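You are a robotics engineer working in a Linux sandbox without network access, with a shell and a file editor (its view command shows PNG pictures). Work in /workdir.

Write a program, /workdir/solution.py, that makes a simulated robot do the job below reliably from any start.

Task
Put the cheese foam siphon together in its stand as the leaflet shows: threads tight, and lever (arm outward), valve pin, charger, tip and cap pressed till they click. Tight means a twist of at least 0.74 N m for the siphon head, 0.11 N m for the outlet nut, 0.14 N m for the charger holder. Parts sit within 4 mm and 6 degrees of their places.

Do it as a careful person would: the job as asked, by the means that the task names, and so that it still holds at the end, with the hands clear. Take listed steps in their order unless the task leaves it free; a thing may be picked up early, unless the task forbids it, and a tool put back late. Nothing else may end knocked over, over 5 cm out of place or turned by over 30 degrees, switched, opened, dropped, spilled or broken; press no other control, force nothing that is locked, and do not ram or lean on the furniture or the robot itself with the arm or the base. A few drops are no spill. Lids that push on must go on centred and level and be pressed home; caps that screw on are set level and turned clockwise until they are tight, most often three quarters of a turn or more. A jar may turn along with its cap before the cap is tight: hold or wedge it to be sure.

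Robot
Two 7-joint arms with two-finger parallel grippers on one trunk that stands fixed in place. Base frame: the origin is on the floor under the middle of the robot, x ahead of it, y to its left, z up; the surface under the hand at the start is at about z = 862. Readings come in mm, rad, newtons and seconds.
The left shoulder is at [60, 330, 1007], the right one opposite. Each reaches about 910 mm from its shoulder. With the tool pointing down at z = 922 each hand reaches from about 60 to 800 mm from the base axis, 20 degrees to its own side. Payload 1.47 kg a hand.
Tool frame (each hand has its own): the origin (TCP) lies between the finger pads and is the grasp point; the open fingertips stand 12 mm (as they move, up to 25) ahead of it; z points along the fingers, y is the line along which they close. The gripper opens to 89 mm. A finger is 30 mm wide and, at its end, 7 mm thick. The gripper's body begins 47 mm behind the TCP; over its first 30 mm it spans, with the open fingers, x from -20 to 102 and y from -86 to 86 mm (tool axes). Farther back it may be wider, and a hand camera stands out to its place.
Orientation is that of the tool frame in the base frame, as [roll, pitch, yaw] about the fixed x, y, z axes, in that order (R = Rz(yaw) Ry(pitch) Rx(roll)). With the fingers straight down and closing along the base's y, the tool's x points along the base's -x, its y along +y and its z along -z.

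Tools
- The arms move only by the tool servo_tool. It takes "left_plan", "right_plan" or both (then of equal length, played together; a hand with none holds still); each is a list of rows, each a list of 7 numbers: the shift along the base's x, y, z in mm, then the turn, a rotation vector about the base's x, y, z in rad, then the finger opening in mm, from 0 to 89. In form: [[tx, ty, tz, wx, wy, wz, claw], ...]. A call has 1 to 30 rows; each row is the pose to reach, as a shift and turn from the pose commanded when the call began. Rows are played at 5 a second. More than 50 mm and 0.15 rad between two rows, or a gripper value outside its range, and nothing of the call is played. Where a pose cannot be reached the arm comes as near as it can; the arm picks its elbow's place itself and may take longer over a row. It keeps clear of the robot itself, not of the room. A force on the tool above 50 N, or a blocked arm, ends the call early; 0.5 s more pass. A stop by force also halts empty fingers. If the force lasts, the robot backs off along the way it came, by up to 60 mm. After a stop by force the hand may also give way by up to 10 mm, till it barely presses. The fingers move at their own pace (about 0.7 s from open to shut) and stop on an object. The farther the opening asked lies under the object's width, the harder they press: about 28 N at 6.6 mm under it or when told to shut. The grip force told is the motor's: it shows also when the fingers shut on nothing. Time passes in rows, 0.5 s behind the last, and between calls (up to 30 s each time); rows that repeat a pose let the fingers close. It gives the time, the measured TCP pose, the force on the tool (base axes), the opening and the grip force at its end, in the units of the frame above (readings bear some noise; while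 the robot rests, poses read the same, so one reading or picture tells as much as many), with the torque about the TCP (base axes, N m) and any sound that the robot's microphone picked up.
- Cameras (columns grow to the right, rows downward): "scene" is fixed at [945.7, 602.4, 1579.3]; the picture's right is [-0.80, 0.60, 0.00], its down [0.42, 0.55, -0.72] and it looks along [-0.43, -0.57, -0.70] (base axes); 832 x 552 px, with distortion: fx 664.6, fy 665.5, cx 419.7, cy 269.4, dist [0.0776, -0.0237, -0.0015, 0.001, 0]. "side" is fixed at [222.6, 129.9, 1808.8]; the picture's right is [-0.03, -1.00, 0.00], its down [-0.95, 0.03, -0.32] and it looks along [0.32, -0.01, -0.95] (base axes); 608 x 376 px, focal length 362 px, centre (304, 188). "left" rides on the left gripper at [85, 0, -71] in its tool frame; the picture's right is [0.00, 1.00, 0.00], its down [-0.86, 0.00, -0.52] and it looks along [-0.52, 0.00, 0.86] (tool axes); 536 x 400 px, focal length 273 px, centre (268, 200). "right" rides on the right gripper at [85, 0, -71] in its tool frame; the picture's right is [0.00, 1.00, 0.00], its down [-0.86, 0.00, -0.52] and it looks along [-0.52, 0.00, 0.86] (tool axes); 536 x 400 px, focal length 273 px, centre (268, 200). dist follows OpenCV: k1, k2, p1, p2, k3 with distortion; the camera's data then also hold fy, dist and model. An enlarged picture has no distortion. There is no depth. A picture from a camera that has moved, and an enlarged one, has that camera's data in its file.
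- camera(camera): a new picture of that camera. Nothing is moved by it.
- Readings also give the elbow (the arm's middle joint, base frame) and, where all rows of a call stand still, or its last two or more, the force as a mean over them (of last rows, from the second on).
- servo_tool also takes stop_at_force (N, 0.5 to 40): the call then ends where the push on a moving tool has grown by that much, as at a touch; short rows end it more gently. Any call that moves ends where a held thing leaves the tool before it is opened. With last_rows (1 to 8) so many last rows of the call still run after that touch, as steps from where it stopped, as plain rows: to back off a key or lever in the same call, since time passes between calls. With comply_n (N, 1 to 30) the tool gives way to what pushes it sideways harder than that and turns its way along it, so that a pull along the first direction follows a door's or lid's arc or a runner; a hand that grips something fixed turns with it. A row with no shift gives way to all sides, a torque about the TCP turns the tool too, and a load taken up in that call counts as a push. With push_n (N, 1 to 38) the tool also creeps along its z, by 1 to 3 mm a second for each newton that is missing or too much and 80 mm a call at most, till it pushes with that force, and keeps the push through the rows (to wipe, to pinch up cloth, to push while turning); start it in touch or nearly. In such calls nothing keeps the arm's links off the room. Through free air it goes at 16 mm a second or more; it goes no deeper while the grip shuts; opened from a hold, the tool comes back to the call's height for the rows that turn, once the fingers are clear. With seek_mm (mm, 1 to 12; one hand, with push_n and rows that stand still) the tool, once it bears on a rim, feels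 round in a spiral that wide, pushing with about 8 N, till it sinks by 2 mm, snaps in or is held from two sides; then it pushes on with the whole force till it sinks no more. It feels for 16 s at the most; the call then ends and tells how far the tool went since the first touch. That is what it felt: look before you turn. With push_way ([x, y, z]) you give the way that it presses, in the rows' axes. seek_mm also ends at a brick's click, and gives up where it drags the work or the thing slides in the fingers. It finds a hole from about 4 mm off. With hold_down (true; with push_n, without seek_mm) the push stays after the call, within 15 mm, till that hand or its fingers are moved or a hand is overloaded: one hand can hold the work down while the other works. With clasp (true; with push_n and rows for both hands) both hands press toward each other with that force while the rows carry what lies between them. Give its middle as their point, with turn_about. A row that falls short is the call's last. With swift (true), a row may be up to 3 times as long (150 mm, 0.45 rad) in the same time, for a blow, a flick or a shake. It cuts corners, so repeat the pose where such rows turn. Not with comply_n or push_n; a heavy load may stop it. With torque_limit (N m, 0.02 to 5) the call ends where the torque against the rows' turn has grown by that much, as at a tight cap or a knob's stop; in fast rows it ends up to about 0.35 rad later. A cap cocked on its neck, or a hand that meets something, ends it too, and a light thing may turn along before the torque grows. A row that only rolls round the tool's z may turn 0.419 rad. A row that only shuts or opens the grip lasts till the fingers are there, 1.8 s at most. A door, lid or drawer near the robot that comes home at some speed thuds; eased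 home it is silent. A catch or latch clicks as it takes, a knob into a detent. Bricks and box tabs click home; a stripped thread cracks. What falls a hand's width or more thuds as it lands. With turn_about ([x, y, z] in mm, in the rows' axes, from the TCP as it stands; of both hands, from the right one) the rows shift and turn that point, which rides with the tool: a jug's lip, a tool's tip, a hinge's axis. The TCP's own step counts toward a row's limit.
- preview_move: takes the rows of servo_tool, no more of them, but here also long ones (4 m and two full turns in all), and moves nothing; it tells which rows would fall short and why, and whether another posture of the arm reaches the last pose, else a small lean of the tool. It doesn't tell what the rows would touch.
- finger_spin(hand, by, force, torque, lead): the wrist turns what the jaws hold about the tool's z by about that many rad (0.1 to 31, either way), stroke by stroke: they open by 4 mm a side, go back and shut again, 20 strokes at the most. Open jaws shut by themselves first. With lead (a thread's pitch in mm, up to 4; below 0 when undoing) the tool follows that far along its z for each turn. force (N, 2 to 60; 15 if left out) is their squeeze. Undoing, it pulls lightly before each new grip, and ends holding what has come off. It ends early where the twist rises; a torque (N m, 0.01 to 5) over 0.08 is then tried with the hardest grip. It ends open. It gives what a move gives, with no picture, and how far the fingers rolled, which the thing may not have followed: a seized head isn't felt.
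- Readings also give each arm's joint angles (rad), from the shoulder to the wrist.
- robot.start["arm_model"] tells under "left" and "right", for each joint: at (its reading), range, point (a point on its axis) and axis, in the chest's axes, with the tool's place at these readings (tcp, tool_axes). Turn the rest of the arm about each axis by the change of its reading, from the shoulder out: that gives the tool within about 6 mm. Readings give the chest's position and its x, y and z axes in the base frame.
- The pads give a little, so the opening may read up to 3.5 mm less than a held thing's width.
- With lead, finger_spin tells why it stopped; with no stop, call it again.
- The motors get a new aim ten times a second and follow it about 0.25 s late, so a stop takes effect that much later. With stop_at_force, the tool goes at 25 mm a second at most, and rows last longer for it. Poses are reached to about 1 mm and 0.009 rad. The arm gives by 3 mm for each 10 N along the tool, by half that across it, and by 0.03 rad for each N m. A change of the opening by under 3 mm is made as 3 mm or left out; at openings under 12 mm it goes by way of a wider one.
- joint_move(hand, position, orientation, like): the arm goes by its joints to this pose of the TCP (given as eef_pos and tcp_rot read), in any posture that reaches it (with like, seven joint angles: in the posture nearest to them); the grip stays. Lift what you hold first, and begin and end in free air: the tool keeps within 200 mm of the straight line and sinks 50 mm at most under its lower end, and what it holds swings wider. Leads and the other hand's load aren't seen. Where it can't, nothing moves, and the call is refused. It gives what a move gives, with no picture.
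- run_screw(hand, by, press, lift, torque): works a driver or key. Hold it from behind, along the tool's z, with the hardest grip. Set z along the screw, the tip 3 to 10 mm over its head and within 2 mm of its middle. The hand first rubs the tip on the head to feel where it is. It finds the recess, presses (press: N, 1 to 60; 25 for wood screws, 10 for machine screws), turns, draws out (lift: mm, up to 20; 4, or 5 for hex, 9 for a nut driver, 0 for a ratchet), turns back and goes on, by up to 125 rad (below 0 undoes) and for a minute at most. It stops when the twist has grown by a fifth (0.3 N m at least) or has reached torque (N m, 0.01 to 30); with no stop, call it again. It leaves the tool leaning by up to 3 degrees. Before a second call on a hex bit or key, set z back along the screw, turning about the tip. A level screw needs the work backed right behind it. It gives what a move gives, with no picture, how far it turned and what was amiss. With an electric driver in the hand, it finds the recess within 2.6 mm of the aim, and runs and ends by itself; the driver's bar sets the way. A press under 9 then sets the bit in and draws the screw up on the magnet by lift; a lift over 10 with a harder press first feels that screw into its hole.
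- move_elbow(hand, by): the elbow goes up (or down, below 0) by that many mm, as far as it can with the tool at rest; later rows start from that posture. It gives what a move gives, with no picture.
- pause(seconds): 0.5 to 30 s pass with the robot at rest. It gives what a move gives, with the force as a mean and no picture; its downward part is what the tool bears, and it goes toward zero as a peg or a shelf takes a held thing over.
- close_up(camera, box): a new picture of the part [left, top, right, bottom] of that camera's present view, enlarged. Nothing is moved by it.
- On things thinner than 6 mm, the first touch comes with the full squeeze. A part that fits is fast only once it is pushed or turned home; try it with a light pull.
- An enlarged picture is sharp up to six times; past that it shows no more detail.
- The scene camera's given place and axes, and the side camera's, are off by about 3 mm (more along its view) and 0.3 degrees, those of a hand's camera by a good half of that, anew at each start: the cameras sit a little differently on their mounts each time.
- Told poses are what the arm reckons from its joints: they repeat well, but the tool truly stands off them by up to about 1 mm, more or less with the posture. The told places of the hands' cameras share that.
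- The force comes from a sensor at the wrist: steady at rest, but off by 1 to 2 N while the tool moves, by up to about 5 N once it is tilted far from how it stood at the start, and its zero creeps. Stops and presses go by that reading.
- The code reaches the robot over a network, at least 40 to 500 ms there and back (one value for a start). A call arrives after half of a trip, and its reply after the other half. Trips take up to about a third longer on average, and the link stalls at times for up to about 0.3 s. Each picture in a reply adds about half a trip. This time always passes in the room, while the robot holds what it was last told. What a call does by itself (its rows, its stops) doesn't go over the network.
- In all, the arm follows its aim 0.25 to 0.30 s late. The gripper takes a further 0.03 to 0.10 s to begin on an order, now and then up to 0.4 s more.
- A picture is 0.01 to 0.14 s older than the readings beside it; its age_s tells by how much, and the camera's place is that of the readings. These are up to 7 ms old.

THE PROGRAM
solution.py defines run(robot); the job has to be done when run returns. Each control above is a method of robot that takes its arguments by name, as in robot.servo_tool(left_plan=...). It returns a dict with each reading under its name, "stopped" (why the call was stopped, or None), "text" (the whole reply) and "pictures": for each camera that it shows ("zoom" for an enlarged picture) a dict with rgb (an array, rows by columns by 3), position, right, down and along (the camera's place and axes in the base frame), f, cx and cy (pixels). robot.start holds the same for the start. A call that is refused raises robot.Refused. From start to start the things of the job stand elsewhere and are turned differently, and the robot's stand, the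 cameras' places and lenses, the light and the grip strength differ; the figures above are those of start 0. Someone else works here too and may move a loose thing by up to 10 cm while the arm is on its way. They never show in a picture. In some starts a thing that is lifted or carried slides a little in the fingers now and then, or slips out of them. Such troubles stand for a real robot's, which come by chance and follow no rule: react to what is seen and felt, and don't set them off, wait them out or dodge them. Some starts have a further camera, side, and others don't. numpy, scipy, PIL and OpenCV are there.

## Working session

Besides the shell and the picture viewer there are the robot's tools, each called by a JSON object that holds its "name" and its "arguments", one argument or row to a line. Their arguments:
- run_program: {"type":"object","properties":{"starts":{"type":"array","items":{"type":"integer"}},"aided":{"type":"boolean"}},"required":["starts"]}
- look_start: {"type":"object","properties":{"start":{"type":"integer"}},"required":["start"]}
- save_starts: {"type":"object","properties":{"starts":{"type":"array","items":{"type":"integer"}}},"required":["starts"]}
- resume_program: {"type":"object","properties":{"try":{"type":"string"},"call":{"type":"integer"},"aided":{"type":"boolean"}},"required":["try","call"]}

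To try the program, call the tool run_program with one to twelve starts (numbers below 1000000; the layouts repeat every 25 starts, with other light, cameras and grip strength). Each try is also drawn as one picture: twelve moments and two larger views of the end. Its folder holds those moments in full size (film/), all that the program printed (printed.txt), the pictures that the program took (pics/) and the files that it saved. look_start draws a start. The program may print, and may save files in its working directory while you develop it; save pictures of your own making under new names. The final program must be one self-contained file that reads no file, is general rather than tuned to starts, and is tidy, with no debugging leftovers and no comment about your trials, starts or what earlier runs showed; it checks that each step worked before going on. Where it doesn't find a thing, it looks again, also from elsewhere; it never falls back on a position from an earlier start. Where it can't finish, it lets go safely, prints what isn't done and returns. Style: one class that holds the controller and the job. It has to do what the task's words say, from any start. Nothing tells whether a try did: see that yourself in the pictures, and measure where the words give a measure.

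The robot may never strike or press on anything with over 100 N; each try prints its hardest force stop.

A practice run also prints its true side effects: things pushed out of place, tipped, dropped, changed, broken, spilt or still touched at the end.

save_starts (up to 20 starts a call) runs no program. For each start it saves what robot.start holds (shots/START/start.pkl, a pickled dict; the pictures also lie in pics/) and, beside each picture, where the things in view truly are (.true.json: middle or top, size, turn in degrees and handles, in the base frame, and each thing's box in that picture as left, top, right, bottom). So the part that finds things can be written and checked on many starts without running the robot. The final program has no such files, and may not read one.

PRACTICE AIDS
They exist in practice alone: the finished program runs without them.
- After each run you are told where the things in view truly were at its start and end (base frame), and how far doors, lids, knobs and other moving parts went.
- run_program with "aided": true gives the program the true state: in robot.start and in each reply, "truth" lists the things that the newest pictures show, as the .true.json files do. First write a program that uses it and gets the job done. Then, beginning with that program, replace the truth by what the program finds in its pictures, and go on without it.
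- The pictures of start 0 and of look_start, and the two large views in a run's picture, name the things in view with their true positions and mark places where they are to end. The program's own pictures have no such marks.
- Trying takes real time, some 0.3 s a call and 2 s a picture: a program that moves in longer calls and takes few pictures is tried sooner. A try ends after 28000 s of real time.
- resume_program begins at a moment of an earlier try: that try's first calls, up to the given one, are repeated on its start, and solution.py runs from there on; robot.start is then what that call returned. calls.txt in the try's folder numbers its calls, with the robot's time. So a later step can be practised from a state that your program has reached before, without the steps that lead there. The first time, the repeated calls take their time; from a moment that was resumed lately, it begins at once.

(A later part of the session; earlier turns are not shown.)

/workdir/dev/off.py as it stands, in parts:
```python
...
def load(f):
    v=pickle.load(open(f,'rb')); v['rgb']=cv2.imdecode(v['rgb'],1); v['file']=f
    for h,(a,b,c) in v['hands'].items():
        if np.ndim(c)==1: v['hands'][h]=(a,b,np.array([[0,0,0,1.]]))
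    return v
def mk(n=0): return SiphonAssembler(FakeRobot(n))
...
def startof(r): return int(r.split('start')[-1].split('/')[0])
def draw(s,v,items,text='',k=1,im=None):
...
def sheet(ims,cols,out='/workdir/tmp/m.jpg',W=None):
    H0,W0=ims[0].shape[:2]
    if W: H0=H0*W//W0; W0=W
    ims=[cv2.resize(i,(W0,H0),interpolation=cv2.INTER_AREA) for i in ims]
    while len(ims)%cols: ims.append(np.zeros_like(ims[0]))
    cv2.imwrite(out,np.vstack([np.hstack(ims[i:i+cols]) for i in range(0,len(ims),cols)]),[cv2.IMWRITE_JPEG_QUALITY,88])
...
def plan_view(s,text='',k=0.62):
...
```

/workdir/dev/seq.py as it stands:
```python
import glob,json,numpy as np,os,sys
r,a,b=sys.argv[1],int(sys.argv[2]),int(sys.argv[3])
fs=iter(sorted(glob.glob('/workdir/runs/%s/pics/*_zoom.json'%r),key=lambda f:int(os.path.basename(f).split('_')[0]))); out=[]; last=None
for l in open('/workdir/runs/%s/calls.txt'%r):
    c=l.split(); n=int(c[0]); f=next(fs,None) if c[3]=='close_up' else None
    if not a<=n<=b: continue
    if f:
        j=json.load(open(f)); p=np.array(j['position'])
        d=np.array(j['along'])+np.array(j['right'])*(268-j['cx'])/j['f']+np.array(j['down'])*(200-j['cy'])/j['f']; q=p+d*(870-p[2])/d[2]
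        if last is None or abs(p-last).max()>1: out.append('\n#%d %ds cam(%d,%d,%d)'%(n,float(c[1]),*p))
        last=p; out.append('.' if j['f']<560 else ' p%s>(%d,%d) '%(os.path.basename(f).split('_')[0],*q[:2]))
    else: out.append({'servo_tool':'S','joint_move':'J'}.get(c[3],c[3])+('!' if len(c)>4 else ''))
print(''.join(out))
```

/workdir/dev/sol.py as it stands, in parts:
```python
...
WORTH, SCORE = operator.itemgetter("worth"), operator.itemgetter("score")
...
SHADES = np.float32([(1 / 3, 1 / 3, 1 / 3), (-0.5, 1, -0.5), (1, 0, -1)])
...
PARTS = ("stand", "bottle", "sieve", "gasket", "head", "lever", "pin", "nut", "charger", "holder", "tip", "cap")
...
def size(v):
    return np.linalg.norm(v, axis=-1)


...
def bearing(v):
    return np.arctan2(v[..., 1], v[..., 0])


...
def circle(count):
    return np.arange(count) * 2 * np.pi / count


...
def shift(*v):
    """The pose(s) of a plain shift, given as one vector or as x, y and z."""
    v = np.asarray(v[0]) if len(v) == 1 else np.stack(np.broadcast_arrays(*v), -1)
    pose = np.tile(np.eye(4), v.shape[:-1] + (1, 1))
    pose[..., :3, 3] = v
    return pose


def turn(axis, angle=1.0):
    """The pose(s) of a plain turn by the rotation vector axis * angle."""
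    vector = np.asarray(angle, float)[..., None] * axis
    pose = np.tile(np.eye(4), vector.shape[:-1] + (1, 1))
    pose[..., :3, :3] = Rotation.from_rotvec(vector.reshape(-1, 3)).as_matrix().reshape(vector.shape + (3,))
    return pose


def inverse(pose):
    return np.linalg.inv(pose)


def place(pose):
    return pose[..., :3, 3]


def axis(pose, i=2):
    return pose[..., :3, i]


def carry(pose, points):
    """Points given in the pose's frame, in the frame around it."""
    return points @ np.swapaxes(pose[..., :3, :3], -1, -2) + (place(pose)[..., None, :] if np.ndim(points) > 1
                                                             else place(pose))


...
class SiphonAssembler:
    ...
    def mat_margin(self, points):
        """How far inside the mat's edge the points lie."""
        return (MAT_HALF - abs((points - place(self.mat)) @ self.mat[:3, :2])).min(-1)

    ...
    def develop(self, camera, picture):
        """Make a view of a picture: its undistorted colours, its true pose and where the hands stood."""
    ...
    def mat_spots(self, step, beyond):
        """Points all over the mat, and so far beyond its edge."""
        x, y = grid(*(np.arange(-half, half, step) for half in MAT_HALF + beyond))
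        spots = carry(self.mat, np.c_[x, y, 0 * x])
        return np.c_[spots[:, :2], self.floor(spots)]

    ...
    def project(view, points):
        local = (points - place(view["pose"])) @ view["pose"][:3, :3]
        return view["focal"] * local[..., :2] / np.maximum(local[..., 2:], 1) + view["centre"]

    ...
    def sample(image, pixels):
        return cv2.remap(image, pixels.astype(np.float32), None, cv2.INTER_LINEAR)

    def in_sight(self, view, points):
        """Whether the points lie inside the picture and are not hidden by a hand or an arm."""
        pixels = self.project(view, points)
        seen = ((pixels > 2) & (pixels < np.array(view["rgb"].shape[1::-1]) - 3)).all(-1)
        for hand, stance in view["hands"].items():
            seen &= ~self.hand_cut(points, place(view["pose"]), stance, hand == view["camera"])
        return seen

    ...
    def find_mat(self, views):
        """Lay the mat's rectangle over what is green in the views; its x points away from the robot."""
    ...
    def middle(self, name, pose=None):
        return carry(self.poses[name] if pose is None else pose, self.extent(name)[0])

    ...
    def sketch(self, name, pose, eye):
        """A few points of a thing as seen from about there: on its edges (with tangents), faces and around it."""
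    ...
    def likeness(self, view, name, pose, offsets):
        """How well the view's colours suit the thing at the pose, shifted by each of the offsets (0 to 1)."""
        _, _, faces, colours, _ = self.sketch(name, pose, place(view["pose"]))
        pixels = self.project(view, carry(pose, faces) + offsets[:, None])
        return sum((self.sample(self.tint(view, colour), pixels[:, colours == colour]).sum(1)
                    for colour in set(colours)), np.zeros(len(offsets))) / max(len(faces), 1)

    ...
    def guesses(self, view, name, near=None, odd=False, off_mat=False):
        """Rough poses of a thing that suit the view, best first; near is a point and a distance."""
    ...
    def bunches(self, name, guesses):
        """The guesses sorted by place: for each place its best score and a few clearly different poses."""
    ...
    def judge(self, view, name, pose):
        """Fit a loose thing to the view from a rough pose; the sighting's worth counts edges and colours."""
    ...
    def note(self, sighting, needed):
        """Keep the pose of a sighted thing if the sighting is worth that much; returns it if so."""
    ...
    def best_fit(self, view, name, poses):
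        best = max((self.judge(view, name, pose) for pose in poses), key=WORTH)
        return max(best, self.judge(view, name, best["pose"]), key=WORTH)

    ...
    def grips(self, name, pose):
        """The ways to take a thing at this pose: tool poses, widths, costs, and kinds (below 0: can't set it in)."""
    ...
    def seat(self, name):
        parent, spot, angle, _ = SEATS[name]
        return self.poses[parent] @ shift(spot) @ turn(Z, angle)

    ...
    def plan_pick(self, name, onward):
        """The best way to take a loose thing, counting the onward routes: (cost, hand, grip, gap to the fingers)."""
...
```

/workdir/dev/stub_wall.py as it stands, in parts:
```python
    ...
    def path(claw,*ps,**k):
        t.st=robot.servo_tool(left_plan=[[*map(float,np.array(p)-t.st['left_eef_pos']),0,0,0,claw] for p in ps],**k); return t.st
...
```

```bash
cd /workdir && cat src/2_plan.py | sed -n 1,331p | grep -n "def " ; grep -n -A12 "def floor\|def over_table\|def mat_margin" src/*.py | cut -d- -f3- | head -60; cat dev/mont.py
```

```text
3:    def links(self, hand, joints):
10:    def posture(self, hand, tools, swing, flip):
48:    def balls(self, name):
69:    def balls_at(self, name, pose):
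73:    def arm_balls(self, hand, joints):
81:    def obstacles(self, hand, ignore=()):
97:    def floor(self, points):
101:    def block_top(self, points, margin):
109:    def mat_margin(self, points):
113:    def over_table(self, points):
117:    def hand_clearance(self, tools, opening, obstacles, load=None):
137:    def arm_clearance(self, hand, joints, obstacles):
146:    def rank(self, hand, routes, costs=0.0, opening=None, ignore=(), room=8.0, load=None, grasp=None, keep=100):
179:    def foresee(self, hand, routes, ignore=(), **options):
183:    def effort(self, hand, routes, **options):
186:    def clearance(self, hand, joints, obstacles):
192:    def leg_cost(self, hand, start, end, obstacles):
205:    def detours(self, hand, start, goal, extra):
223:    def find_path(self, hand, goal, extra):
248:    def follow(self, hand, joints, step):
261:    def swing(self, hand, joints):
282:    def reach(self, hand, routes, costs=0.0, **options):
299:    def park(self, hand, insist=True):
311:    def set_jaws(self, hand, opening):
326:    def bring(self, routes, opening, **options):
src/2_plan.py:97:    def floor(self, points):
        """The height of mat or table under the points."""
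        return np.where(self.mat_margin(points) > -2, MAT_Z, TABLE_Z)

    def block_top(self, points, margin):
        """The height of the drying block under those points that lie so far inside its steps' edges, else 0."""
        heights = np.zeros(points.shape[:-1])
        for low, high, _ in BOXES["block"] * ("block" in self.poses):
            local = carry(inverse(self.poses["block"]), points)
            heights[np.minimum(local - low, high - local)[..., :2].min(-1) > margin] = MAT_Z + high[2]
        return heights

src/2_plan.py:109:    def mat_margin(self, points):
        """How far inside the mat's edge the points lie."""
        return (MAT_HALF - abs((points - place(self.mat)) @ self.mat[:3, :2])).min(-1)

src/2_plan.py:113:    def over_table(self, points):
        """Whether the points lie behind the table's front edge, which runs just before the mat's."""
        return carry(inverse(self.mat), points)[..., 0] > -MAT_HALF[0] - 8

    def hand_clearance(self, tools, opening, obstacles, load=None):
        """The room between the hand, with its load, and the obstacles or the table, up to 40 mm."""
        boxes = hand_boxes(opening)
        if load:
            balls = self.balls_at(*load)
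            balls[:, 1] = abs(balls[:, 1])
            low, high = (balls[:, :3] - balls[:, 3:]).min(0), (balls[:, :3] + balls[:, 3:]).max(0)
            boxes = np.r_[boxes, [[low, high]]]
        corners = carry(tools, np.r_[box_corners(boxes), box_corners(boxes) * (1, -1, 1)])
import sys,glob,pickle,cv2,numpy as np,os
# mont.py out cols width files...
out,cols,W=sys.argv[1],int(sys.argv[2]),int(sys.argv[3])
ims=[]
for f in sys.argv[4:]:
    im=pickle.load(open(f,'rb'))['rgb'] if f.endswith('pkl') else cv2.imread(f)[:,:,::-1]
    im=(im if im.ndim==3 else cv2.imdecode(im,1))[:,:,::-1]
    im=(255*(im/255.)**0.6).astype(np.uint8)
    H=W*400//536; k=min(W/im.shape[1],H/im.shape[0])
    im=cv2.resize(im,None,fx=k,fy=k,interpolation=cv2.INTER_AREA if k<1 else cv2.INTER_CUBIC)[:H,:W]
    t=np.zeros((H,W,3),np.uint8); t[:im.shape[0],:im.shape[1]]=im
    cv2.putText(t,os.path.basename(f)[:-4],(4,16),0,0.5,(0,255,255),1); ims.append(t)
while len(ims)%cols: ims.append(np.zeros_like(ims[0]))
cv2.imwrite(out,np.vstack([np.hstack(ims[i:i+cols]) for i in range(0,len(ims),cols)]),[cv2.IMWRITE_JPEG_QUALITY,88] if out.endswith('jpg') else [])
```

```bash
cd /workdir && P=runs/083_start292/pics; python dev/mont.py tmp/a.jpg 4 320 $P/367_zoom.png $P/377_zoom.png $P/381_zoom.png $P/392_zoom.png $P/407_zoom.png $P/430_zoom.png $P/444_zoom.png $P/471_zoom.png; P=runs/083_start297/pics;  python dev/mont.py tmp/b.jpg 4 320 $P/242_zoom.png $P/246_zoom.png $P/252_zoom.png $P/318_zoom.png $P/323_zoom.png $P/329_zoom.png $P/333_zoom.png $P/247_zoom.png
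```

```text
(no output)
```

View /workdir/tmp/a.jpg

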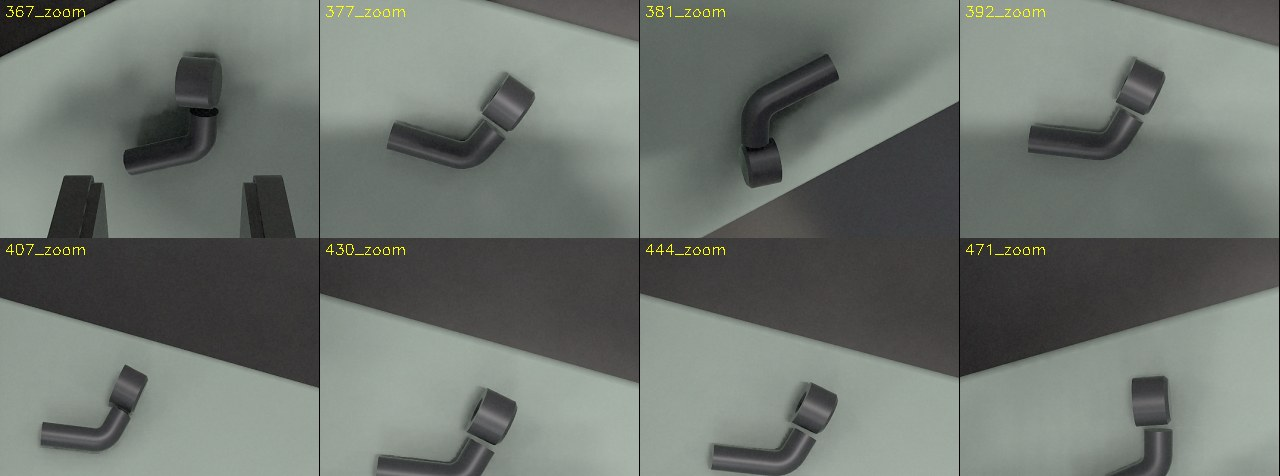

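View /workdir/tmp/b.jpg

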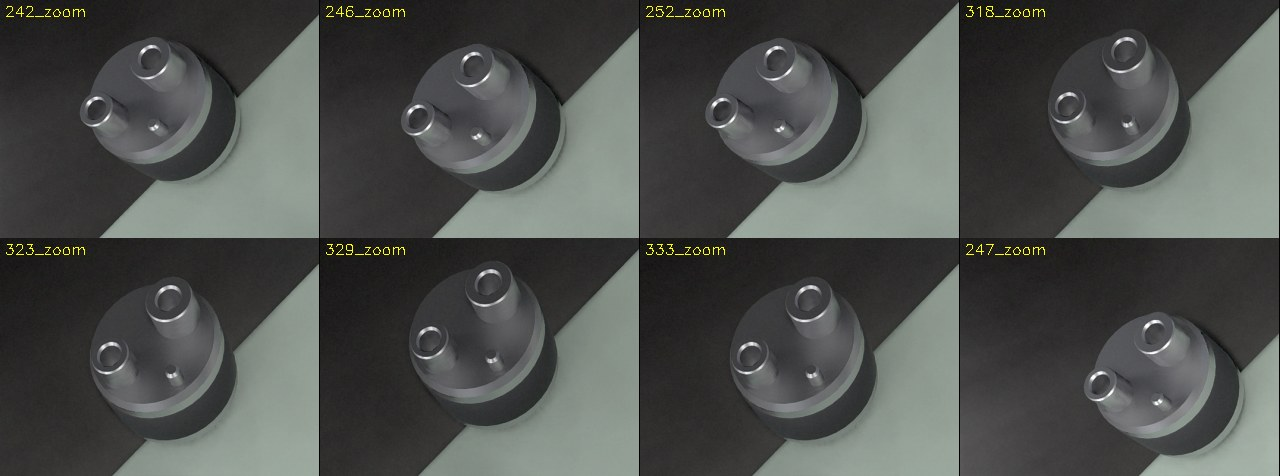

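```bash
cd /workdir && cat dev/t_263.py; cat dev/off.py; cat src/1_init.py; cat runs/083_start292/pics/377_zoom.json
```

```text
import sys,glob,json,os,pickle; sys.path.insert(0,'/workdir/dev')
from t_lev import *
P='/workdir/runs/057_start263/pics/'
s=SiphonAssembler(R())
def pic(n):
    j=json.load(open(P+n+'.json')); j['rgb']=np.array(Image.open(P+n+'.png').convert('RGB')); return j
def dev(cam,p):
    v=s.develop('scene',p); v['camera']=cam; v['hands']={}; return v
print(s.find_mat([dev(c,pic('000_'+c)) for c in ('scene','left','right')]), place(s.mat), np.degrees(bearing(axis(s.mat,0))))
def scan(cam,ns):
    t=[pic('%03d_zoom'%n) for n in ns]
    v=dev(cam,dict(t[0],rgb=np.vstack([np.hstack([t[0]['rgb'],t[1]['rgb']]),np.hstack([t[2]['rgb'],t[3]['rgb']])])))
    spots=s.mat_spots(6,-15); s.mat_colour[cam]=np.median(s.sample(v['rgb'],s.project(v,spots[s.in_sight(v,spots)])[None])[0],0).astype(np.float32)
    return v
vs=[scan('left',(12,13,14,15)),scan('right',(18,19,20,22))]
for v in vs:
    for sc,ps in s.bunches('holder',s.guesses(v,'holder'))[:6]:
        m=s.middle('holder',ps[0]); print(v['camera'],round(sc,2),m.round(),carry(inverse(s.mat),m).round())
        if size(m[:2]-(289,-132))<25:
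            f=s.best_fit(dev('right',pic('030_zoom')),'holder',ps[:5]); m=s.middle('holder',f['pose'])
            print('  fit',f['worth'],f['edges'],m.round(),carry(inverse(s.mat),m).round(),axis(f['pose']).round(2))
cv2.imwrite('/workdir/tmp/scan263.jpg',vs[1]['rgb'][:,:,::-1])
V={v['camera']:v for v in vs}
def cl(camera,name,pose):
    m=s.middle(name,pose); print('   look',name,m.round())
    return dev('right',pic('030_zoom')) if size(m[:2]-(289,-132))<30 else V[camera]
s.close_look=cl
for name in ('holder','nut','cap','charger'):
    f=s.find(name,vs); print(name,f['worth'],f['doubt'],s.middle(name,f['pose']).round())
    print(s.note(f,LIKELY) is not None)
import sys,glob,pickle,cv2,numpy as np,time,os
sys.path.insert(0,'/workdir/dev')
import soldev
from soldev import *
class FakeRobot:
    def __init__(s,n): s.start=pickle.load(open('/workdir/shots/%d/start.pkl'%(n%25),'rb'))
    class Refused(Exception): pass
def load(f):
    v=pickle.load(open(f,'rb')); v['rgb']=cv2.imdecode(v['rgb'],1); v['file']=f
    for h,(a,b,c) in v['hands'].items():
        if np.ndim(c)==1: v['hands'][h]=(a,b,np.array([[0,0,0,1.]]))
    return v
def mk(n=0): return SiphonAssembler(FakeRobot(n))
def runs(): return sorted(glob.glob('/workdir/runs/00[67]_start*'))
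def startof(r): return int(r.split('start')[-1].split('/')[0])
def draw(s,v,items,text='',k=1,im=None):
    if im is None:
        im=(255*(v['rgb'][:,:,::-1]/255.)**0.6).astype(np.uint8)
        im=cv2.resize(im,None,fx=k,fy=k,interpolation=cv2.INTER_CUBIC)
    for name,pose,col in items:
        P=carry(pose,s.outline(name,pose,place(v['pose']))[0]) if isinstance(name,str) else carry(pose,name)
        for p in (s.project(v,P)+.5)*k-.5:
            if abs(p).max()<5000: cv2.circle(im,(int(round(p[0]*16)),int(round(p[1]*16))),14,col,-1,cv2.LINE_AA,4)
    cv2.putText(im,text,(4,16),0,0.5,(0,255,255),1)
    return im
def sheet(ims,cols,out='/workdir/tmp/m.jpg',W=None):
    H0,W0=ims[0].shape[:2]
    if W: H0=H0*W//W0; W0=W
    ims=[cv2.resize(i,(W0,H0),interpolation=cv2.INTER_AREA) for i in ims]
    while len(ims)%cols: ims.append(np.zeros_like(ims[0]))
    cv2.imwrite(out,np.vstack([np.hstack(ims[i:i+cols]) for i in range(0,len(ims),cols)]),[cv2.IMWRITE_JPEG_QUALITY,88])
def at(run,call):
    s=mk(startof(run)); d=pickle.loads(pickle.load(open('/workdir/runs/%s/snaps.pkl'%run,'rb'))[call]); d.pop('lenses')
    s.__dict__.update(d); return s
def plan_view(s,text='',k=0.62):
    im=np.full((int(750*k),int(860*k),3),235,np.uint8)
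    px=lambda p:(int((430-p[1])*k),int((950-p[0])*k))
    cv2.fillPoly(im,[np.array([px(carry(s.mat,np.r_[MAT_HALF*c,0])) for c in((1,1),(1,-1),(-1,-1),(-1,1))])],(200,230,200))
    for h in HANDS: cv2.circle(im,px(s.shoulder[h]),int(540*k),(255,150,150),1)
    for n,p in s.poses.items():
        for b in s.balls_at(n,p): cv2.circle(im,px(b),max(int(b[3]*k),1),(150,150,150),-1)
    for n,p in s.poses.items(): cv2.putText(im,n[:3],px(s.middle(n)+(-4,14,0)),0,.4,(0,0,200),1)
    cv2.putText(im,text,(4,16),0,.6,(0,0,0),1); return im
class SiphonAssembler:
    """The controller of both arms and their cameras, and the job itself."""

    def __init__(self, robot):
        self.robot = robot
        self.state = dict(robot.start)
        model = robot.start["arm_model"]
        self.shoulder = {h: np.add(robot.start["chest position"], model[h]["point"][0]) for h in HANDS}
        self.limits = {h: np.array(model[h]["range"]) for h in HANDS}
        self.claw = {h: 89.0 for h in HANDS}
        self.aimed = {h: place(self.tool(h)) for h in HANDS}
        self.held = {h: None for h in HANDS}      # (part, its pose in the tool frame)
        self.gripped = {}                         # the opening with which each hand took its part
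        self.poses = {}                           # of the things that are not in a hand
        self.lost = {}                            # where to look first for parts that slipped or weren't seen
        self.unclear = []                         # spots where a part didn't show in the hand's own shade
        self.built = []                           # the parts that sit in the siphon
        self.done = []                            # those of them that are fast and checked
        self.misses = []                          # tool poses where a grip has failed
        self.clicks = 0
        self.mat = None
        self.site = None                          # where the stand is to be
        self.lane = []                            # points on its way there, while it isn't there yet
        self.lenses = dict(robot.start["pictures"])
        self.mount = {h: inverse(self.tool(h)) @ self.camera_pose(self.lenses[h]) for h in HANDS}
        self.mount_error = {h: np.zeros(3) for h in HANDS}
        self.mat_colour = {}
        self.cache = {}

    # ------------------------------------------------------------------ readings and plain moves

    def command(self, control, **arguments):
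        reply = getattr(self.robot, control)(**arguments)
        self.state.update(reply)
        self.clicks += bool(re.search("heard:.*(snap|click)", reply["text"]))
        return reply

    def tool(self, hand):
        pose = shift(self.state[hand + "_eef_pos"])
        pose[:3, :3] = Rotation.from_euler("xyz", self.state[hand + "_tcp_rot"]).as_matrix()
        return pose

    def joints(self, hand):
        return np.array(self.state[hand + "_joint angles"])

    def opening(self, hand):
        return float(np.clip(self.state[hand + "_gripper_width"], 0, 89))

    def force(self, hand):
        return np.array(self.state[hand + "_contact_force"])

    def nudge(self, hand, by=(0, 0, 0), rotation=(0, 0, 0), claw=None, pace=30.0, swing=0.14, rest=0, **options):
        """Shift and turn the tool along a straight line, by pace mm and swing rad a row at most."""
        if claw is not None:
            self.claw[hand] = float(np.clip(claw, 0, 89))
        count = int(np.clip(np.ceil(max(size(by) / pace, size(rotation) / swing)), 1, 30 - rest))
        rows = [[float(v) for v in np.r_[by, rotation] * min(i + 1, count) / count] + [self.claw[hand]]
                for i in range(count + rest)]
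        reply = self.command("servo_tool", **{hand + "_plan": rows}, **options)
        self.aimed[hand] = place(self.tool(hand)) if reply["stopped"] else self.aimed[hand] + by
        return reply

    def slide(self, hand, goal, **options):
        now = self.tool(hand)
        return self.nudge(hand, place(goal) - place(now), twist(now, goal), **options)

{"position": [815.2, 60.7, 1102.7], "right": [-0.5002, -0.8659, -0.0032], "down": [-0.8656, 0.5, 0.0301], "along": [-0.0244, 0.0179, -0.9996], "f": 1346.2, "cx": 268.0, "cy": 266.7, "age_s": 0.023}
```

```bash
cd /workdir && sed -n 44,182p src/2_plan.py | sed -n '1,52p;72,139p'; sed -n 282,331p src/2_plan.py
```

```text
                  + np.maximum(-np.sign(self.shoulder[hand][1]) * wrist[..., 1] - wrist[..., 0] - 30, 0) / 80)
        good = (unsettled < 0.02) & (spare > 0.12) & (span < 638) & (span > 210) & (abs(q[..., 5]) > 0.25)
        return q, np.where(good & (q[..., 5] < 2.7) & (elbow[..., 2] > 40), strain, np.inf)

    def balls(self, name):
        """Balls (x, y, z, radius) that fill a thing out, in its own frame."""
        if ("balls", name) not in self.cache:
            found = []
            for profile, local in self.pieces(name):
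                for (r0, z0, _), (r1, z1, _) in zip(PROFILES[profile], PROFILES[profile][1:]):
                    if z1 <= z0:
                        continue
                    ball = min(r0, r1, (z1 - z0) / 2 + 0.5, 14)
                    for share in np.linspace(0, 1, 1 + int((z1 - z0) / max(ball, 3))):
                        height = z0 + ball - 0.5 + share * (z1 - z0 - 2 * ball + 1)
                        ring = np.interp(height, (z0, z1), (r0, r1)) - ball
                        points = ring * heading(circle(1 + int(2 * np.pi * ring / max(ball, 8)))) + height * Z
                        found += [(*p, ball) for p in carry(local, points)]
            for low, high, _ in BOXES.get(name, []):
                step, ball = (16, 12) if name == "leaflet" else (7, 2)
                spans = [np.linspace(a + ball, b - ball, 1 + int((b - a) / step)) for a, b in zip(low, high)]
                found += [(*p, ball) for p in itertools.product(*spans)]
            self.cache["balls", name] = np.array(found)
        return self.cache["balls", name]

    def balls_at(self, name, pose):
        balls = self.balls(name)
        return np.c_[carry(pose, balls[:, :3]), balls[:, 3]]

    def arm_balls(self, hand, joints):
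        """The tool's pose, and the middles and radii of balls round wrist, forearm and upper arm."""
        tool, elbow, wrist = self.links(hand, joints)
        middles = [place(tool) - 190 * axis(tool), place(tool) - 245 * axis(tool)]
        middles += [wrist + share * (elbow - wrist) for share in (0, 0.2, 0.4, 0.6, 0.8, 1)]
        middles += [(elbow + self.shoulder[hand]) / 2]
        return tool, np.stack(middles, -2), np.array([50, 60, 80, 75, 75, 80, 85, 85, 80])

    def obstacles(self, hand, ignore=()):
        """Balls round all that this hand has to keep clear of."""
        found = [self.balls_at(name, pose) for name, pose in {**self.lost, **self.poses}.items() if name not in ignore]
        found.append([(*(self.shoulder[h] - drop * Z), 75) for h in HANDS for drop in (0, 70, 140)])
        other = OTHER[hand]
        if other not in ignore:
            tool, middles, radii = self.arm_balls(other, self.joints(other))
            points = np.concatenate([np.column_stack(grid(*np.linspace(*box, 3).T))
                                     for box in hand_boxes(self.opening(other))])
            points = carry(tool, np.r_[points, points * (1, -1, 1)])
            found += [np.c_[middles, radii], np.c_[points, np.full(len(points), 4)],
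                      [(*carry(tool, -115 * Z), 55)]]
            if self.held[other]:
                found.append(self.balls_at(self.held[other][0], tool @ self.held[other][1]))
        return np.concatenate(found)
        return carry(inverse(self.mat), points)[..., 0] > -MAT_HALF[0] - 8

    def hand_clearance(self, tools, opening, obstacles, load=None):
        """The room between the hand, with its load, and the obstacles or the table, up to 40 mm."""
        boxes = hand_boxes(opening)
        if load:
            balls = self.balls_at(*load)
            balls[:, 1] = abs(balls[:, 1])
            low, high = (balls[:, :3] - balls[:, 3:]).min(0), (balls[:, :3] + balls[:, 3:]).max(0)
            boxes = np.r_[boxes, [[low, high]]]
        corners = carry(tools, np.r_[box_corners(boxes), box_corners(boxes) * (1, -1, 1)])
        fingertips = np.arange(corners.shape[1]) % (8 * len(boxes)) < 16
        room = np.minimum((corners[..., 2] - self.floor(corners) + 9 * fingertips).min(-1) - 1, 40)
        low, high = corners.min((0, 1)), corners.max((0, 1))
        obstacles = obstacles[box_distance(obstacles[:, :3], np.array([[low, high]]))[:, 0] < obstacles[:, 3] + 40]
        local = carry(inverse(tools), obstacles[:, :3])
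        local[..., 1] = abs(local[..., 1])
        outside = np.maximum(boxes[:, 0].min(0) - local, local - boxes[:, 1].max(0)).max(-1)
        which, ball = np.nonzero(outside < obstacles[:, 3] + 40)
        np.minimum.at(room, which, box_distance(local[which, ball], boxes).min(1) - obstacles[ball, 3])
        return room

    def arm_clearance(self, hand, joints, obstacles):
        """The room between the arm's links and the obstacles or the table."""
        _, middles, radii = self.arm_balls(hand, joints)
        middles, radii = middles[:, :-1], radii[:-1]
        coarse = obstacles[(obstacles[:, 3] > 20) | (np.arange(len(obstacles)) % 5 == 0)]
        gaps = np.column_stack([np.minimum((cdist(points, coarse[:, :3]) - coarse[:, 3]).min(1), points[:, 2] - MAT_Z)
                                for points in middles.swapaxes(0, 1)])
        return (gaps - radii).min(-1)

    def rank(self, hand, routes, costs=0.0, opening=None, ignore=(), room=8.0, load=None, grasp=None, keep=100):
        """Rate routes (short runs of tool poses); returns (cost, index, first joint angles), best first.

        With grasp, a thing and some widths, the fingers also need room to close so far at the route's last poses.
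        """
        routes = routes[:, None] if routes.ndim == 3 else routes
        opening = self.opening(hand) if opening is None else opening
        solved = [self.posture(hand, routes, swing, flip) for swing in (0, -0.35, 0.35, -0.7, 0.7) for flip in (1, -1)]
        joints, strain = (np.stack(column, 1) for column in zip(*solved))
        cost = strain.max(-1) + np.reshape(costs, (-1, 1)) + 0.12 * size(joints[:, :, 0] - self.joints(hand))
        cost[abs(np.diff(joints[..., 3:], axis=2)).max((2, 3), initial=0) > 1.3] = np.inf
        order = np.argsort(cost.min(1))[:np.isfinite(cost.min(1)).sum()]
        obstacles = self.obstacles(hand, ignore)
        ranked = []
        for first in range(0, len(order), keep):
            batch = order[first:first + keep]
            if ranked and cost[batch[0]].min() > min(ranked)[0]:
                break
            gaps = np.min([self.hand_clearance(tools, opening, obstacles, load)
                           for tools in routes[batch].swapaxes(0, 1)], 0)
            if grasp:
                beside = self.obstacles(hand, (*ignore, grasp[0]))
                for pose, width in enumerate(grasp[1:], 1 - len(grasp)):
                    gaps = np.minimum(gaps, self.hand_clearance(routes[batch, pose], width, beside))
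            route, style = np.nonzero(np.isfinite(cost[batch]) & (gaps > room)[:, None])
            if len(route):
                chosen = joints[batch[route], style]
                arm = self.arm_clearance(hand, chosen.reshape(-1, 7), obstacles).reshape(len(route), -1).min(1)
                total = (cost[batch[route], style] + 1.5 * np.exp((room - gaps[route]) / (3 + abs(room)))
                         + np.exp(-np.maximum(arm, 0) / 15))
                ranked += [(c, i, tuple(q)) for c, i, q, gap in zip(total, batch[route], chosen[:, 0], arm) if gap > 3]
        return sorted(ranked)

    def foresee(self, hand, routes, ignore=(), **options):
        """Rate routes as they will be once the other hand is out of the way."""
        return self.rank(hand, routes, ignore=(*ignore, OTHER[hand]), **options)

    def reach(self, hand, routes, costs=0.0, **options):
        """Go on a clear way to the first pose of the best route that can be reached; returns its index, or None."""
        ranked, loaded = self.rank(hand, routes, costs, **options), bool(self.held[hand])
        for choice, extra in ((0, 0), (2, 0), (0, 40), (6, 0), (1, 44), (15, 48), (40, 52), (90, 56), (0, 100)):
            path = choice < len(ranked) and self.find_path(hand, np.array(ranked[choice][2]), extra)
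            if not path:
                continue
            arrived = all(self.swing(hand, joints) for joints in path)
            if self.holds(hand) != loaded:
                break
            if size(self.force(hand)) > 16:
                self.nudge(hand, 30 * unit(self.force(hand)), pace=10)
                break
            if arrived:
                return ranked[choice][1]
        return None

    def park(self, hand, insist=True):
        """Take the hand out to its own side, clear of the work; if need be, the other hand makes way for it."""
        side = np.sign(self.shoulder[hand][1])
        angle, radius, lean = grid(side * np.array([0.2, 0.5, 0.8]), (300, 350), (0, 0.5))
        spots = self.shoulder[hand] + radius[:, None] * heading(angle) + 150 * Z
        if size(spots - place(self.tool(hand))).min() < 20:
            return
        tools = shift(spots) @ turn(Z, angle) @ turn(Y, -lean) @ turn(X, np.pi)
        if self.reach(hand, tools, abs(angle - 0.5 * side), load=self.held[hand]) is None and insist:
            self.park(OTHER[hand], False)
            self.park(hand, False)

    def set_jaws(self, hand, opening):
        """Bring the empty fingers to this opening, where nothing is in their way; tells whether they got there."""
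        before, tools, obstacles = self.opening(hand), self.tool(hand)[None], self.obstacles(hand)
        if self.claw[hand] == opening and abs(before - opening) < 2:
            return True
        gaps = [self.hand_clearance(tools, step, obstacles)[0] for step in np.linspace(before, opening, 9)]
        for crowded in (min(gaps) < min(gaps[0] - 1, 8), True):
            if crowded:
                self.park(hand)
            self.nudge(hand, claw=opening)
            if self.opening(hand) < opening + 5:
                return True
            self.nudge(hand, claw=before)
        return False

    def bring(self, routes, opening, **options):
        """Bring the hand that suits them better to the best of the routes; returns the hand and what reach returns."""
        hand = min(HANDS, key=lambda hand: self.effort(hand, routes, opening=opening, **options))
        self.park(OTHER[hand])
        return hand, self.reach(hand, routes, **options) if self.set_jaws(hand, opening) else None
```

```bash
cd /workdir && cat > dev/pics.py <<'E'
import sys,glob,json,os,pickle; sys.path.insert(0,'/workdir/dev')
from off import *
from PIL import Image
class Pics:
    def __init__(p,run):
        p.P='/workdir/runs/%s/pics/'%run; p.s=s=mk(startof(run)); s.lenses={c:p.pic('000_'+c) for c in ('scene','left','right')}
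        s.find_mat([p.dev(c,p.pic('000_'+c)) for c in ('scene','left','right')])
        fs=iter(sorted(int(os.path.basename(f).split('_')[0]) for f in glob.glob(p.P+'*_zoom.json')))
        p.of={int(l.split()[0]):next(fs,None) for l in open(p.P+'../calls.txt') if l.split()[3]=='close_up'}
    def pic(p,n):
        j=json.load(open(p.P+n+'.json')); j['rgb']=np.array(Image.open(p.P+n+'.png').convert('RGB')); return j
    def dev(p,cam,q):
        v=p.s.develop('scene',q); v['camera']=cam; v['hands']={}; return v
    def zoom(p,cam,n): return p.dev(cam,p.pic('%03d_zoom'%n))
    def scan(p,cam,call,colour=False):
        s=p.s; t=[p.pic('%03d_zoom'%p.of[call+i]) for i in range(4)]
        v=p.dev(cam,dict(t[0],rgb=np.vstack([np.hstack([t[0]['rgb'],t[1]['rgb']]),np.hstack([t[2]['rgb'],t[3]['rgb']])])))
        if colour:
            spots=s.mat_spots(6,-15); s.mat_colour[cam]=np.median(s.sample(v['rgb'],s.project(v,spots[s.in_sight(v,spots)])[None])[0],0).astype(np.float32)
        return v
E
python dev/seq.py 083_start292 1 40; python dev/seq.py 083_start297 1 40; python dev/seq.py 083_start297 180 197
```

```text
JJJJJ
#6 13s cam(529,89,1227).....JJ
#13 22s cam(692,156,1242)....JJ
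#19 29s cam(473,-79,1242)....
#23 32s cam(692,156,1242) p027>(677,97) 
#24 34s cam(473,-79,1242) p029>(561,-158) 
#25 35s cam(692,156,1242) p030>(686,115)  p031>(867,159)  p032>(779,274) 
#28 41s cam(473,-79,1242) p034>(462,60) 
#29 42s cam(692,156,1242) p035>(661,298) 
#30 44s cam(473,-79,1242) p036>(431,-79)  p038>(503,-224) 
#32 47s cam(692,156,1242) p039>(640,-3) 
#33 48s cam(473,-79,1242) p040>(316,-56) 
#34 51s cam(692,156,1242) p041>(602,224)  p043>(574,60)  p044>(823,62) JJJ
#40 66s cam(707,116,1092) p050>(675,97) 
JJJJJ
#6 11s cam(531,33,1279).....JJ
#13 17s cam(664,131,1242)....JJ
#19 20s cam(443,-105,1242).... p026>(368,-15)  p027>(477,-190) 
#25 24s cam(664,131,1242) p029>(571,71)  p030>(736,187)  p031>(735,73)  p033>(523,201) 
#29 32s cam(443,-105,1242) p034>(546,-35) 
#30 33s cam(664,131,1242) p035>(478,-101)  p036>(657,-58)  p037>(635,191)  p039>(634,12)  p040>(622,-124) 
#35 45s cam(443,-105,1242) p042>(522,-233) JJJJ
#40 51s cam(449,-63,1076) p049>(369,-17) 
JSJJ
#184 310s cam(778,173,1031) p216>(729,187) SSSSSSSSJ
#194 324s cam(733,188,1138) p227>(728,187) J
#196 327s cam(669,136,1240)..
```

```bash
cd /workdir && cat > dev/t_292.py <<'E'
from pics import *
np.set_printoptions(precision=2,suppress=True,linewidth=170)
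p=Pics('083_start292'); s=p.s
p.scan('left',13,True); p.scan('right',19,True)
print('mat',place(s.mat),np.degrees(bearing(axis(s.mat,0))),s.mat_colour)
v=p.scan('left',348)
T=np.array([828,64,868.]); print('margin',s.mat_margin(T))
for odd in (False,True):
  for sc,ps in s.bunches('lever',s.guesses(v,'lever',odd=odd))[:8]:
    m=s.middle('lever',ps[0]); print(odd,round(sc,2),m.round(),len(ps))
ims=[]
for n in (367,377,381,392,407,430):
    z=p.zoom('left',n)
    g=s.guesses(z,'lever',(T,20))
    b=s.bunches('lever',g)
    if not b: print(n,'no guesses'); 
    rests=s.rests('lever')
    fits=[s.judge(z,'lever',shift(T[0]-(0,10)[n<390],T[1]-3,862)@r) for r in rests]
    f=max(fits,key=SCORE); f=s.best_fit(z,'lever',[f['pose']])
    print(n,'guess',[(round(a,2),s.middle('lever',c[0]).round()) for a,c in b[:2]],'fit worth %.2f edges %.2f score %.2f weakest %.2f'%(f['worth'],f['edges'],f['score'],f['weakest']),'colour',s.likeness(z,'lever',f['pose'],np.zeros((1,3))),s.middle('lever',f['pose']),f['pose'][2,:3])
    ims.append(draw(s,z,[('lever',f['pose'],(0,255,0))],str(n)))
    _,_,faces,_,_=s.sketch('lever',f['pose'],place(z['pose']))
    ratio=cv2.GaussianBlur(z['rgb'].astype(np.float32),(0,0),.9)/s.mat_colour['left']
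    c=s.sample(np.log(ratio+.08)@SHADES.T,s.project(z,carry(f['pose'],faces))[None])[0]; print('    shades',np.median(c,0),c.std(0))
sheet(ims,3,W=420)
E
cd dev && python t_292.py
```

```text
mat [580.2   36.77 862.  ] -45.00000000000001 {'left': array([120., 133., 121.], dtype=float32), 'right': array([130., 135., 122.], dtype=float32)}
margin 31.534487885406122
False 0.45 [830.  68. 868.] 2
False 0.26 [424. -74. 868.] 6
False 0.23 [304.   6. 868.] 7
False 0.23 [276. -14. 868.] 3
False 0.22 [440. -98. 868.] 4
False 0.22 [830.  40. 868.] 2
False 0.22 [324.  14. 868.] 21
False 0.2 [724. 370. 856.] 1
True 0.43 [826.  68. 875.] 11
True 0.42 [338.  24. 879.] 35
True 0.41 [614. 224. 884.] 5
True 0.41 [318.  12. 869.] 11
True 0.4 [288. -10. 879.] 5
True 0.4 [944. 142. 860.] 2
True 0.4 [384.  34. 885.] 3
True 0.4 [354.  36. 876.] 14
367 guess [(np.float64(0.59), array([818.,  60., 868.])), (np.float64(0.14), array([820.,  82., 868.]))] fit worth 0.93 edges 0.93 score 0.67 weakest 0.60 colour [0.82] [818.76  59.68 868.27] [-0.15 -0.99 -0.06]
    shades [-1.7  -0.06 -0.03] [0.35 0.04 0.04]
377 guess [(np.float64(0.67), array([822.,  64., 868.])), (np.float64(0.13), array([820.,  82., 868.]))] fit worth 0.92 edges 0.92 score 0.66 weakest 0.66 colour [0.91] [822.17  63.86 866.29] [-0.12 -0.99 -0.02]
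    shades [-1.33 -0.08 -0.03] [0.31 0.03 0.02]
381 guess [(np.float64(0.71), array([818.,  60., 868.])), (np.float64(0.3), array([828.,  46., 868.]))] fit worth 1.04 edges 1.04 score 0.75 weakest 0.72 colour [0.89] [819.78  59.71 866.14] [-0.14 -0.99 -0.05]
    shades [-1.65 -0.06 -0.04] [0.27 0.03 0.02]
392 guess [(np.float64(0.66), array([830.,  68., 868.])), (np.float64(0.25), array([816.,  58., 868.]))] fit worth 0.93 edges 0.93 score 0.67 weakest 0.66 colour [0.9] [829.75  67.11 866.08] [-0.12 -0.99 -0.03]
    shades [-1.33 -0.07 -0.04] [0.3  0.03 0.03]
407 guess [(np.float64(0.59), array([830.,  68., 868.])), (np.float64(0.29), array([842.,  52., 868.]))] fit worth 0.91 edges 0.91 score 0.65 weakest 0.61 colour [0.78] [830.02  67.54 866.39] [-0.13 -0.99 -0.1 ]
    shades [-1.21 -0.08 -0.02] [0.33 0.03 0.02]
430 guess [(np.float64(0.47), array([830.,  68., 868.])), (np.float64(0.26), array([840.,  50., 868.]))] fit worth 0.84 edges 0.97 score 0.70 weakest 0.64 colour [0.61] [829.53  67.2  866.41] [-0.12 -0.99 -0.04]
    shades [-1.05 -0.07 -0.01] [0.51 0.04 0.02]
```

View /workdir/tmp/m.jpg

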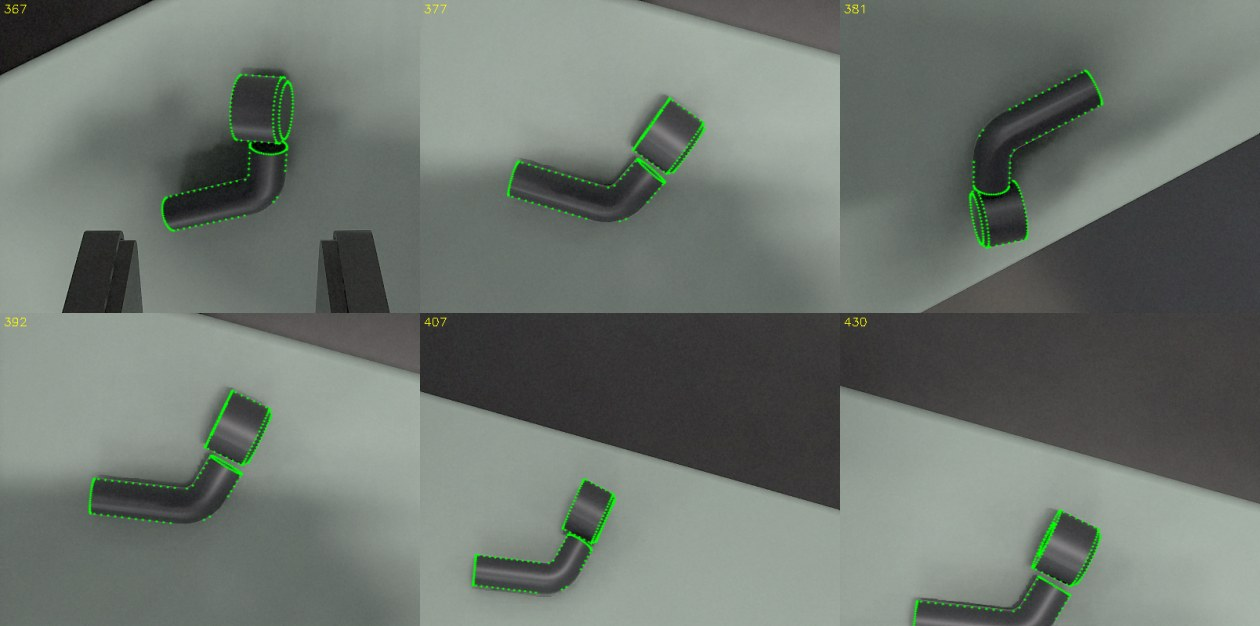

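```bash
cd /workdir && cat > dev/t_292b.py <<'E'
from pics import *
np.set_printoptions(precision=2,suppress=True,linewidth=170)
p=Pics('083_start292'); s=p.s
p.scan('left',13,True); p.scan('right',19,True)
v=p.scan('left',6)
g=s.bunches('leaflet',s.guesses(v,'leaflet'))
f=s.best_fit(p.zoom('left',p.of[10]),'leaflet',g[0][1][:5]); print('leaflet',f['worth'],place(f['pose']),carry(inverse(s.mat),place(f['pose'])))
s.poses['leaflet']=f['pose']
s.poses['stand']=shift(440,-81,862); s.built=['stand']; s.site=place(s.poses['stand'])
for n in PARTS[1:5]: s.poses[n]=s.seat(n); s.built.append(n)
s.poses['head']=s.poses['head']@turn(Z,np.radians(82))
T=np.array([828,64,868.])
P={}
for n in (367,377,381,392):
    z=p.zoom('left',n)
    b=s.bunches('lever',s.guesses(z,'lever',(T,20)))
    f=s.best_fit(z,'lever',b[0][1][:5]); s.note(f,0.5); P[n]=s.poses['lever']
    print(n,s.middle('lever'))
    for name,on in (('in',s.ways_in),('down',s.ways_down)):
        t=time.time(); c,h,i,gap=s.plan_pick('lever',on); print('   ',name,c,h,i,gap,'%.1fs'%(time.time()-t))
        if h:
            tools,w,cs,k=s.grips('lever',s.poses['lever']); print('      handle',(abs(k[i])-1)//120,'pitch',((abs(k[i])-1)%120)//5-11,'side',(abs(k[i])-1)%5-2,'w',w[i],'cost',cs[i],'tcp',place(tools[i]),'z',axis(tools[i]),'y',axis(tools[i],1))
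pickle.dump((P,s.poses,s.mat),open('/workdir/tmp/s292.pkl','wb'))
cv2.imwrite('/workdir/tmp/m.jpg',plan_view(s))
E
cat > dev/t_297.py <<'E'
from pics import *
np.set_printoptions(precision=2,suppress=True,linewidth=170)
p=Pics('083_start297'); s=p.s
p.scan('left',13,True); p.scan('right',19,True)
T=np.array([757,282,880.]); print('margin',s.mat_margin(T))
v=p.scan('left',196)
for odd,off in ((0,0),(0,1),(1,0),(1,1)):
  for sc,ps in s.bunches('head',s.guesses(v,'head',odd=odd,off_mat=off))[:8]:
    m=s.middle('head',ps[0])
    if size((m-T)[:2])<30:
        f=s.best_fit(p.zoom('left',242),'head',ps[:12 if odd else 5])
        print(odd,off,round(sc,2),m.round(),len(ps),'fit worth %.2f score %.2f weakest %.2f'%(f['worth'],f['score'],f['weakest']),s.middle('head',f['pose']),axis(f['pose']))
ims=[]
out=axis(s.mat,1)
for n in (242,318):
    z=p.zoom('left',n)
    fits=[s.judge(z,'head',shift(T)@turn(np.cross(Z,out),a)@turn(Z,b)@shift(0,0,-22)) for a in (0.2,0.3) for b in circle(24)]
    f=max(fits,key=SCORE); f=s.best_fit(z,'head',[f['pose']])
    print(n,'fit worth %.2f edges %.2f score %.2f weakest %.2f doubt %.2f'%(f['worth'],f['edges'],f['score'],f['weakest'],f['doubt']),'colour',s.likeness(z,'head',f['pose'],np.zeros((1,3))),s.middle('head',f['pose']),axis(f['pose']),np.degrees(bearing(axis(f['pose'],0))))
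    ims.append(draw(s,z,[('head',f['pose'],(0,255,0))],str(n)))
sheet(ims,2,'/workdir/tmp/m2.jpg',W=500)
E
cd dev && (python t_292b.py > ../tmp/o1 2>&1 & python t_297.py > ../tmp/o2 2>&1; wait); cat ../tmp/o1 ../tmp/o2
```

```text
leaflet 1.346816041765367 [ 746.24 -161.51  848.63] [257.61 -22.8  -13.37]
367 [818.83  59.79 867.98]
    in inf None None None 0.2s
    down 7.133862297508811 left 44840 16 0.9s
      handle 5 pitch -7 side 0 w 10.1 cost 3.9260604299770065 tcp [804.74  49.17 895.5 ] z [ 0.4  -0.13 -0.91] y [-0.88 -0.32 -0.34]
377 [822.22  63.92 867.98]
    in inf None None None 0.2s
    down 7.300254464450805 left 44840 16 0.6s
      handle 5 pitch -7 side 0 w 10.1 cost 3.9260604299770065 tcp [809.14  52.07 895.5 ] z [ 0.41 -0.1  -0.91] y [-0.85 -0.4  -0.34]
381 [818.7   60.68 867.98]
    in inf None None None 0.2s
    down 7.2155913947342025 left 44840 16 0.9s
      handle 5 pitch -7 side 0 w 10.1 cost 3.9260604299770065 tcp [805.6   48.86 895.5 ] z [ 0.41 -0.1  -0.91] y [-0.85 -0.39 -0.34]
392 [829.68  67.09 867.98]
    in inf None None None 0.2s
    down inf None None None 0.6s
margin -8.419876940894369
0 0 0.27 [754. 276. 884.] 45 fit worth 0.29 score 0.16 weakest 0.15 [757.99 283.49 875.02] [ 0. -0.  1.]
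0 1 0.3 [760. 288. 872.] 22 fit worth 0.29 score 0.16 weakest 0.14 [758.4  283.88 874.1 ] [0. 0. 1.]
1 0 0.51 [750. 272. 884.] 271 fit worth 0.37 score 0.21 weakest 0.13 [755.4  280.4  871.61] [-0.01  0.   -1.  ]
1 1 0.52 [760. 288. 872.] 224 fit worth 0.31 score 0.17 weakest 0.12 [757.94 283.22 869.12] [ 0.    0.01 -1.  ]
242 fit worth 1.02 edges 1.02 score 0.56 weakest 0.50 doubt 0.25 colour [0.94] [757.46 283.28 881.98] [0.23 0.23 0.95] -47.583863266068555
318 fit worth 0.95 edges 0.95 score 0.52 weakest 0.49 doubt 0.25 colour [0.95] [757.52 283.8  881.78] [0.23 0.23 0.95] -47.54069095493876
```

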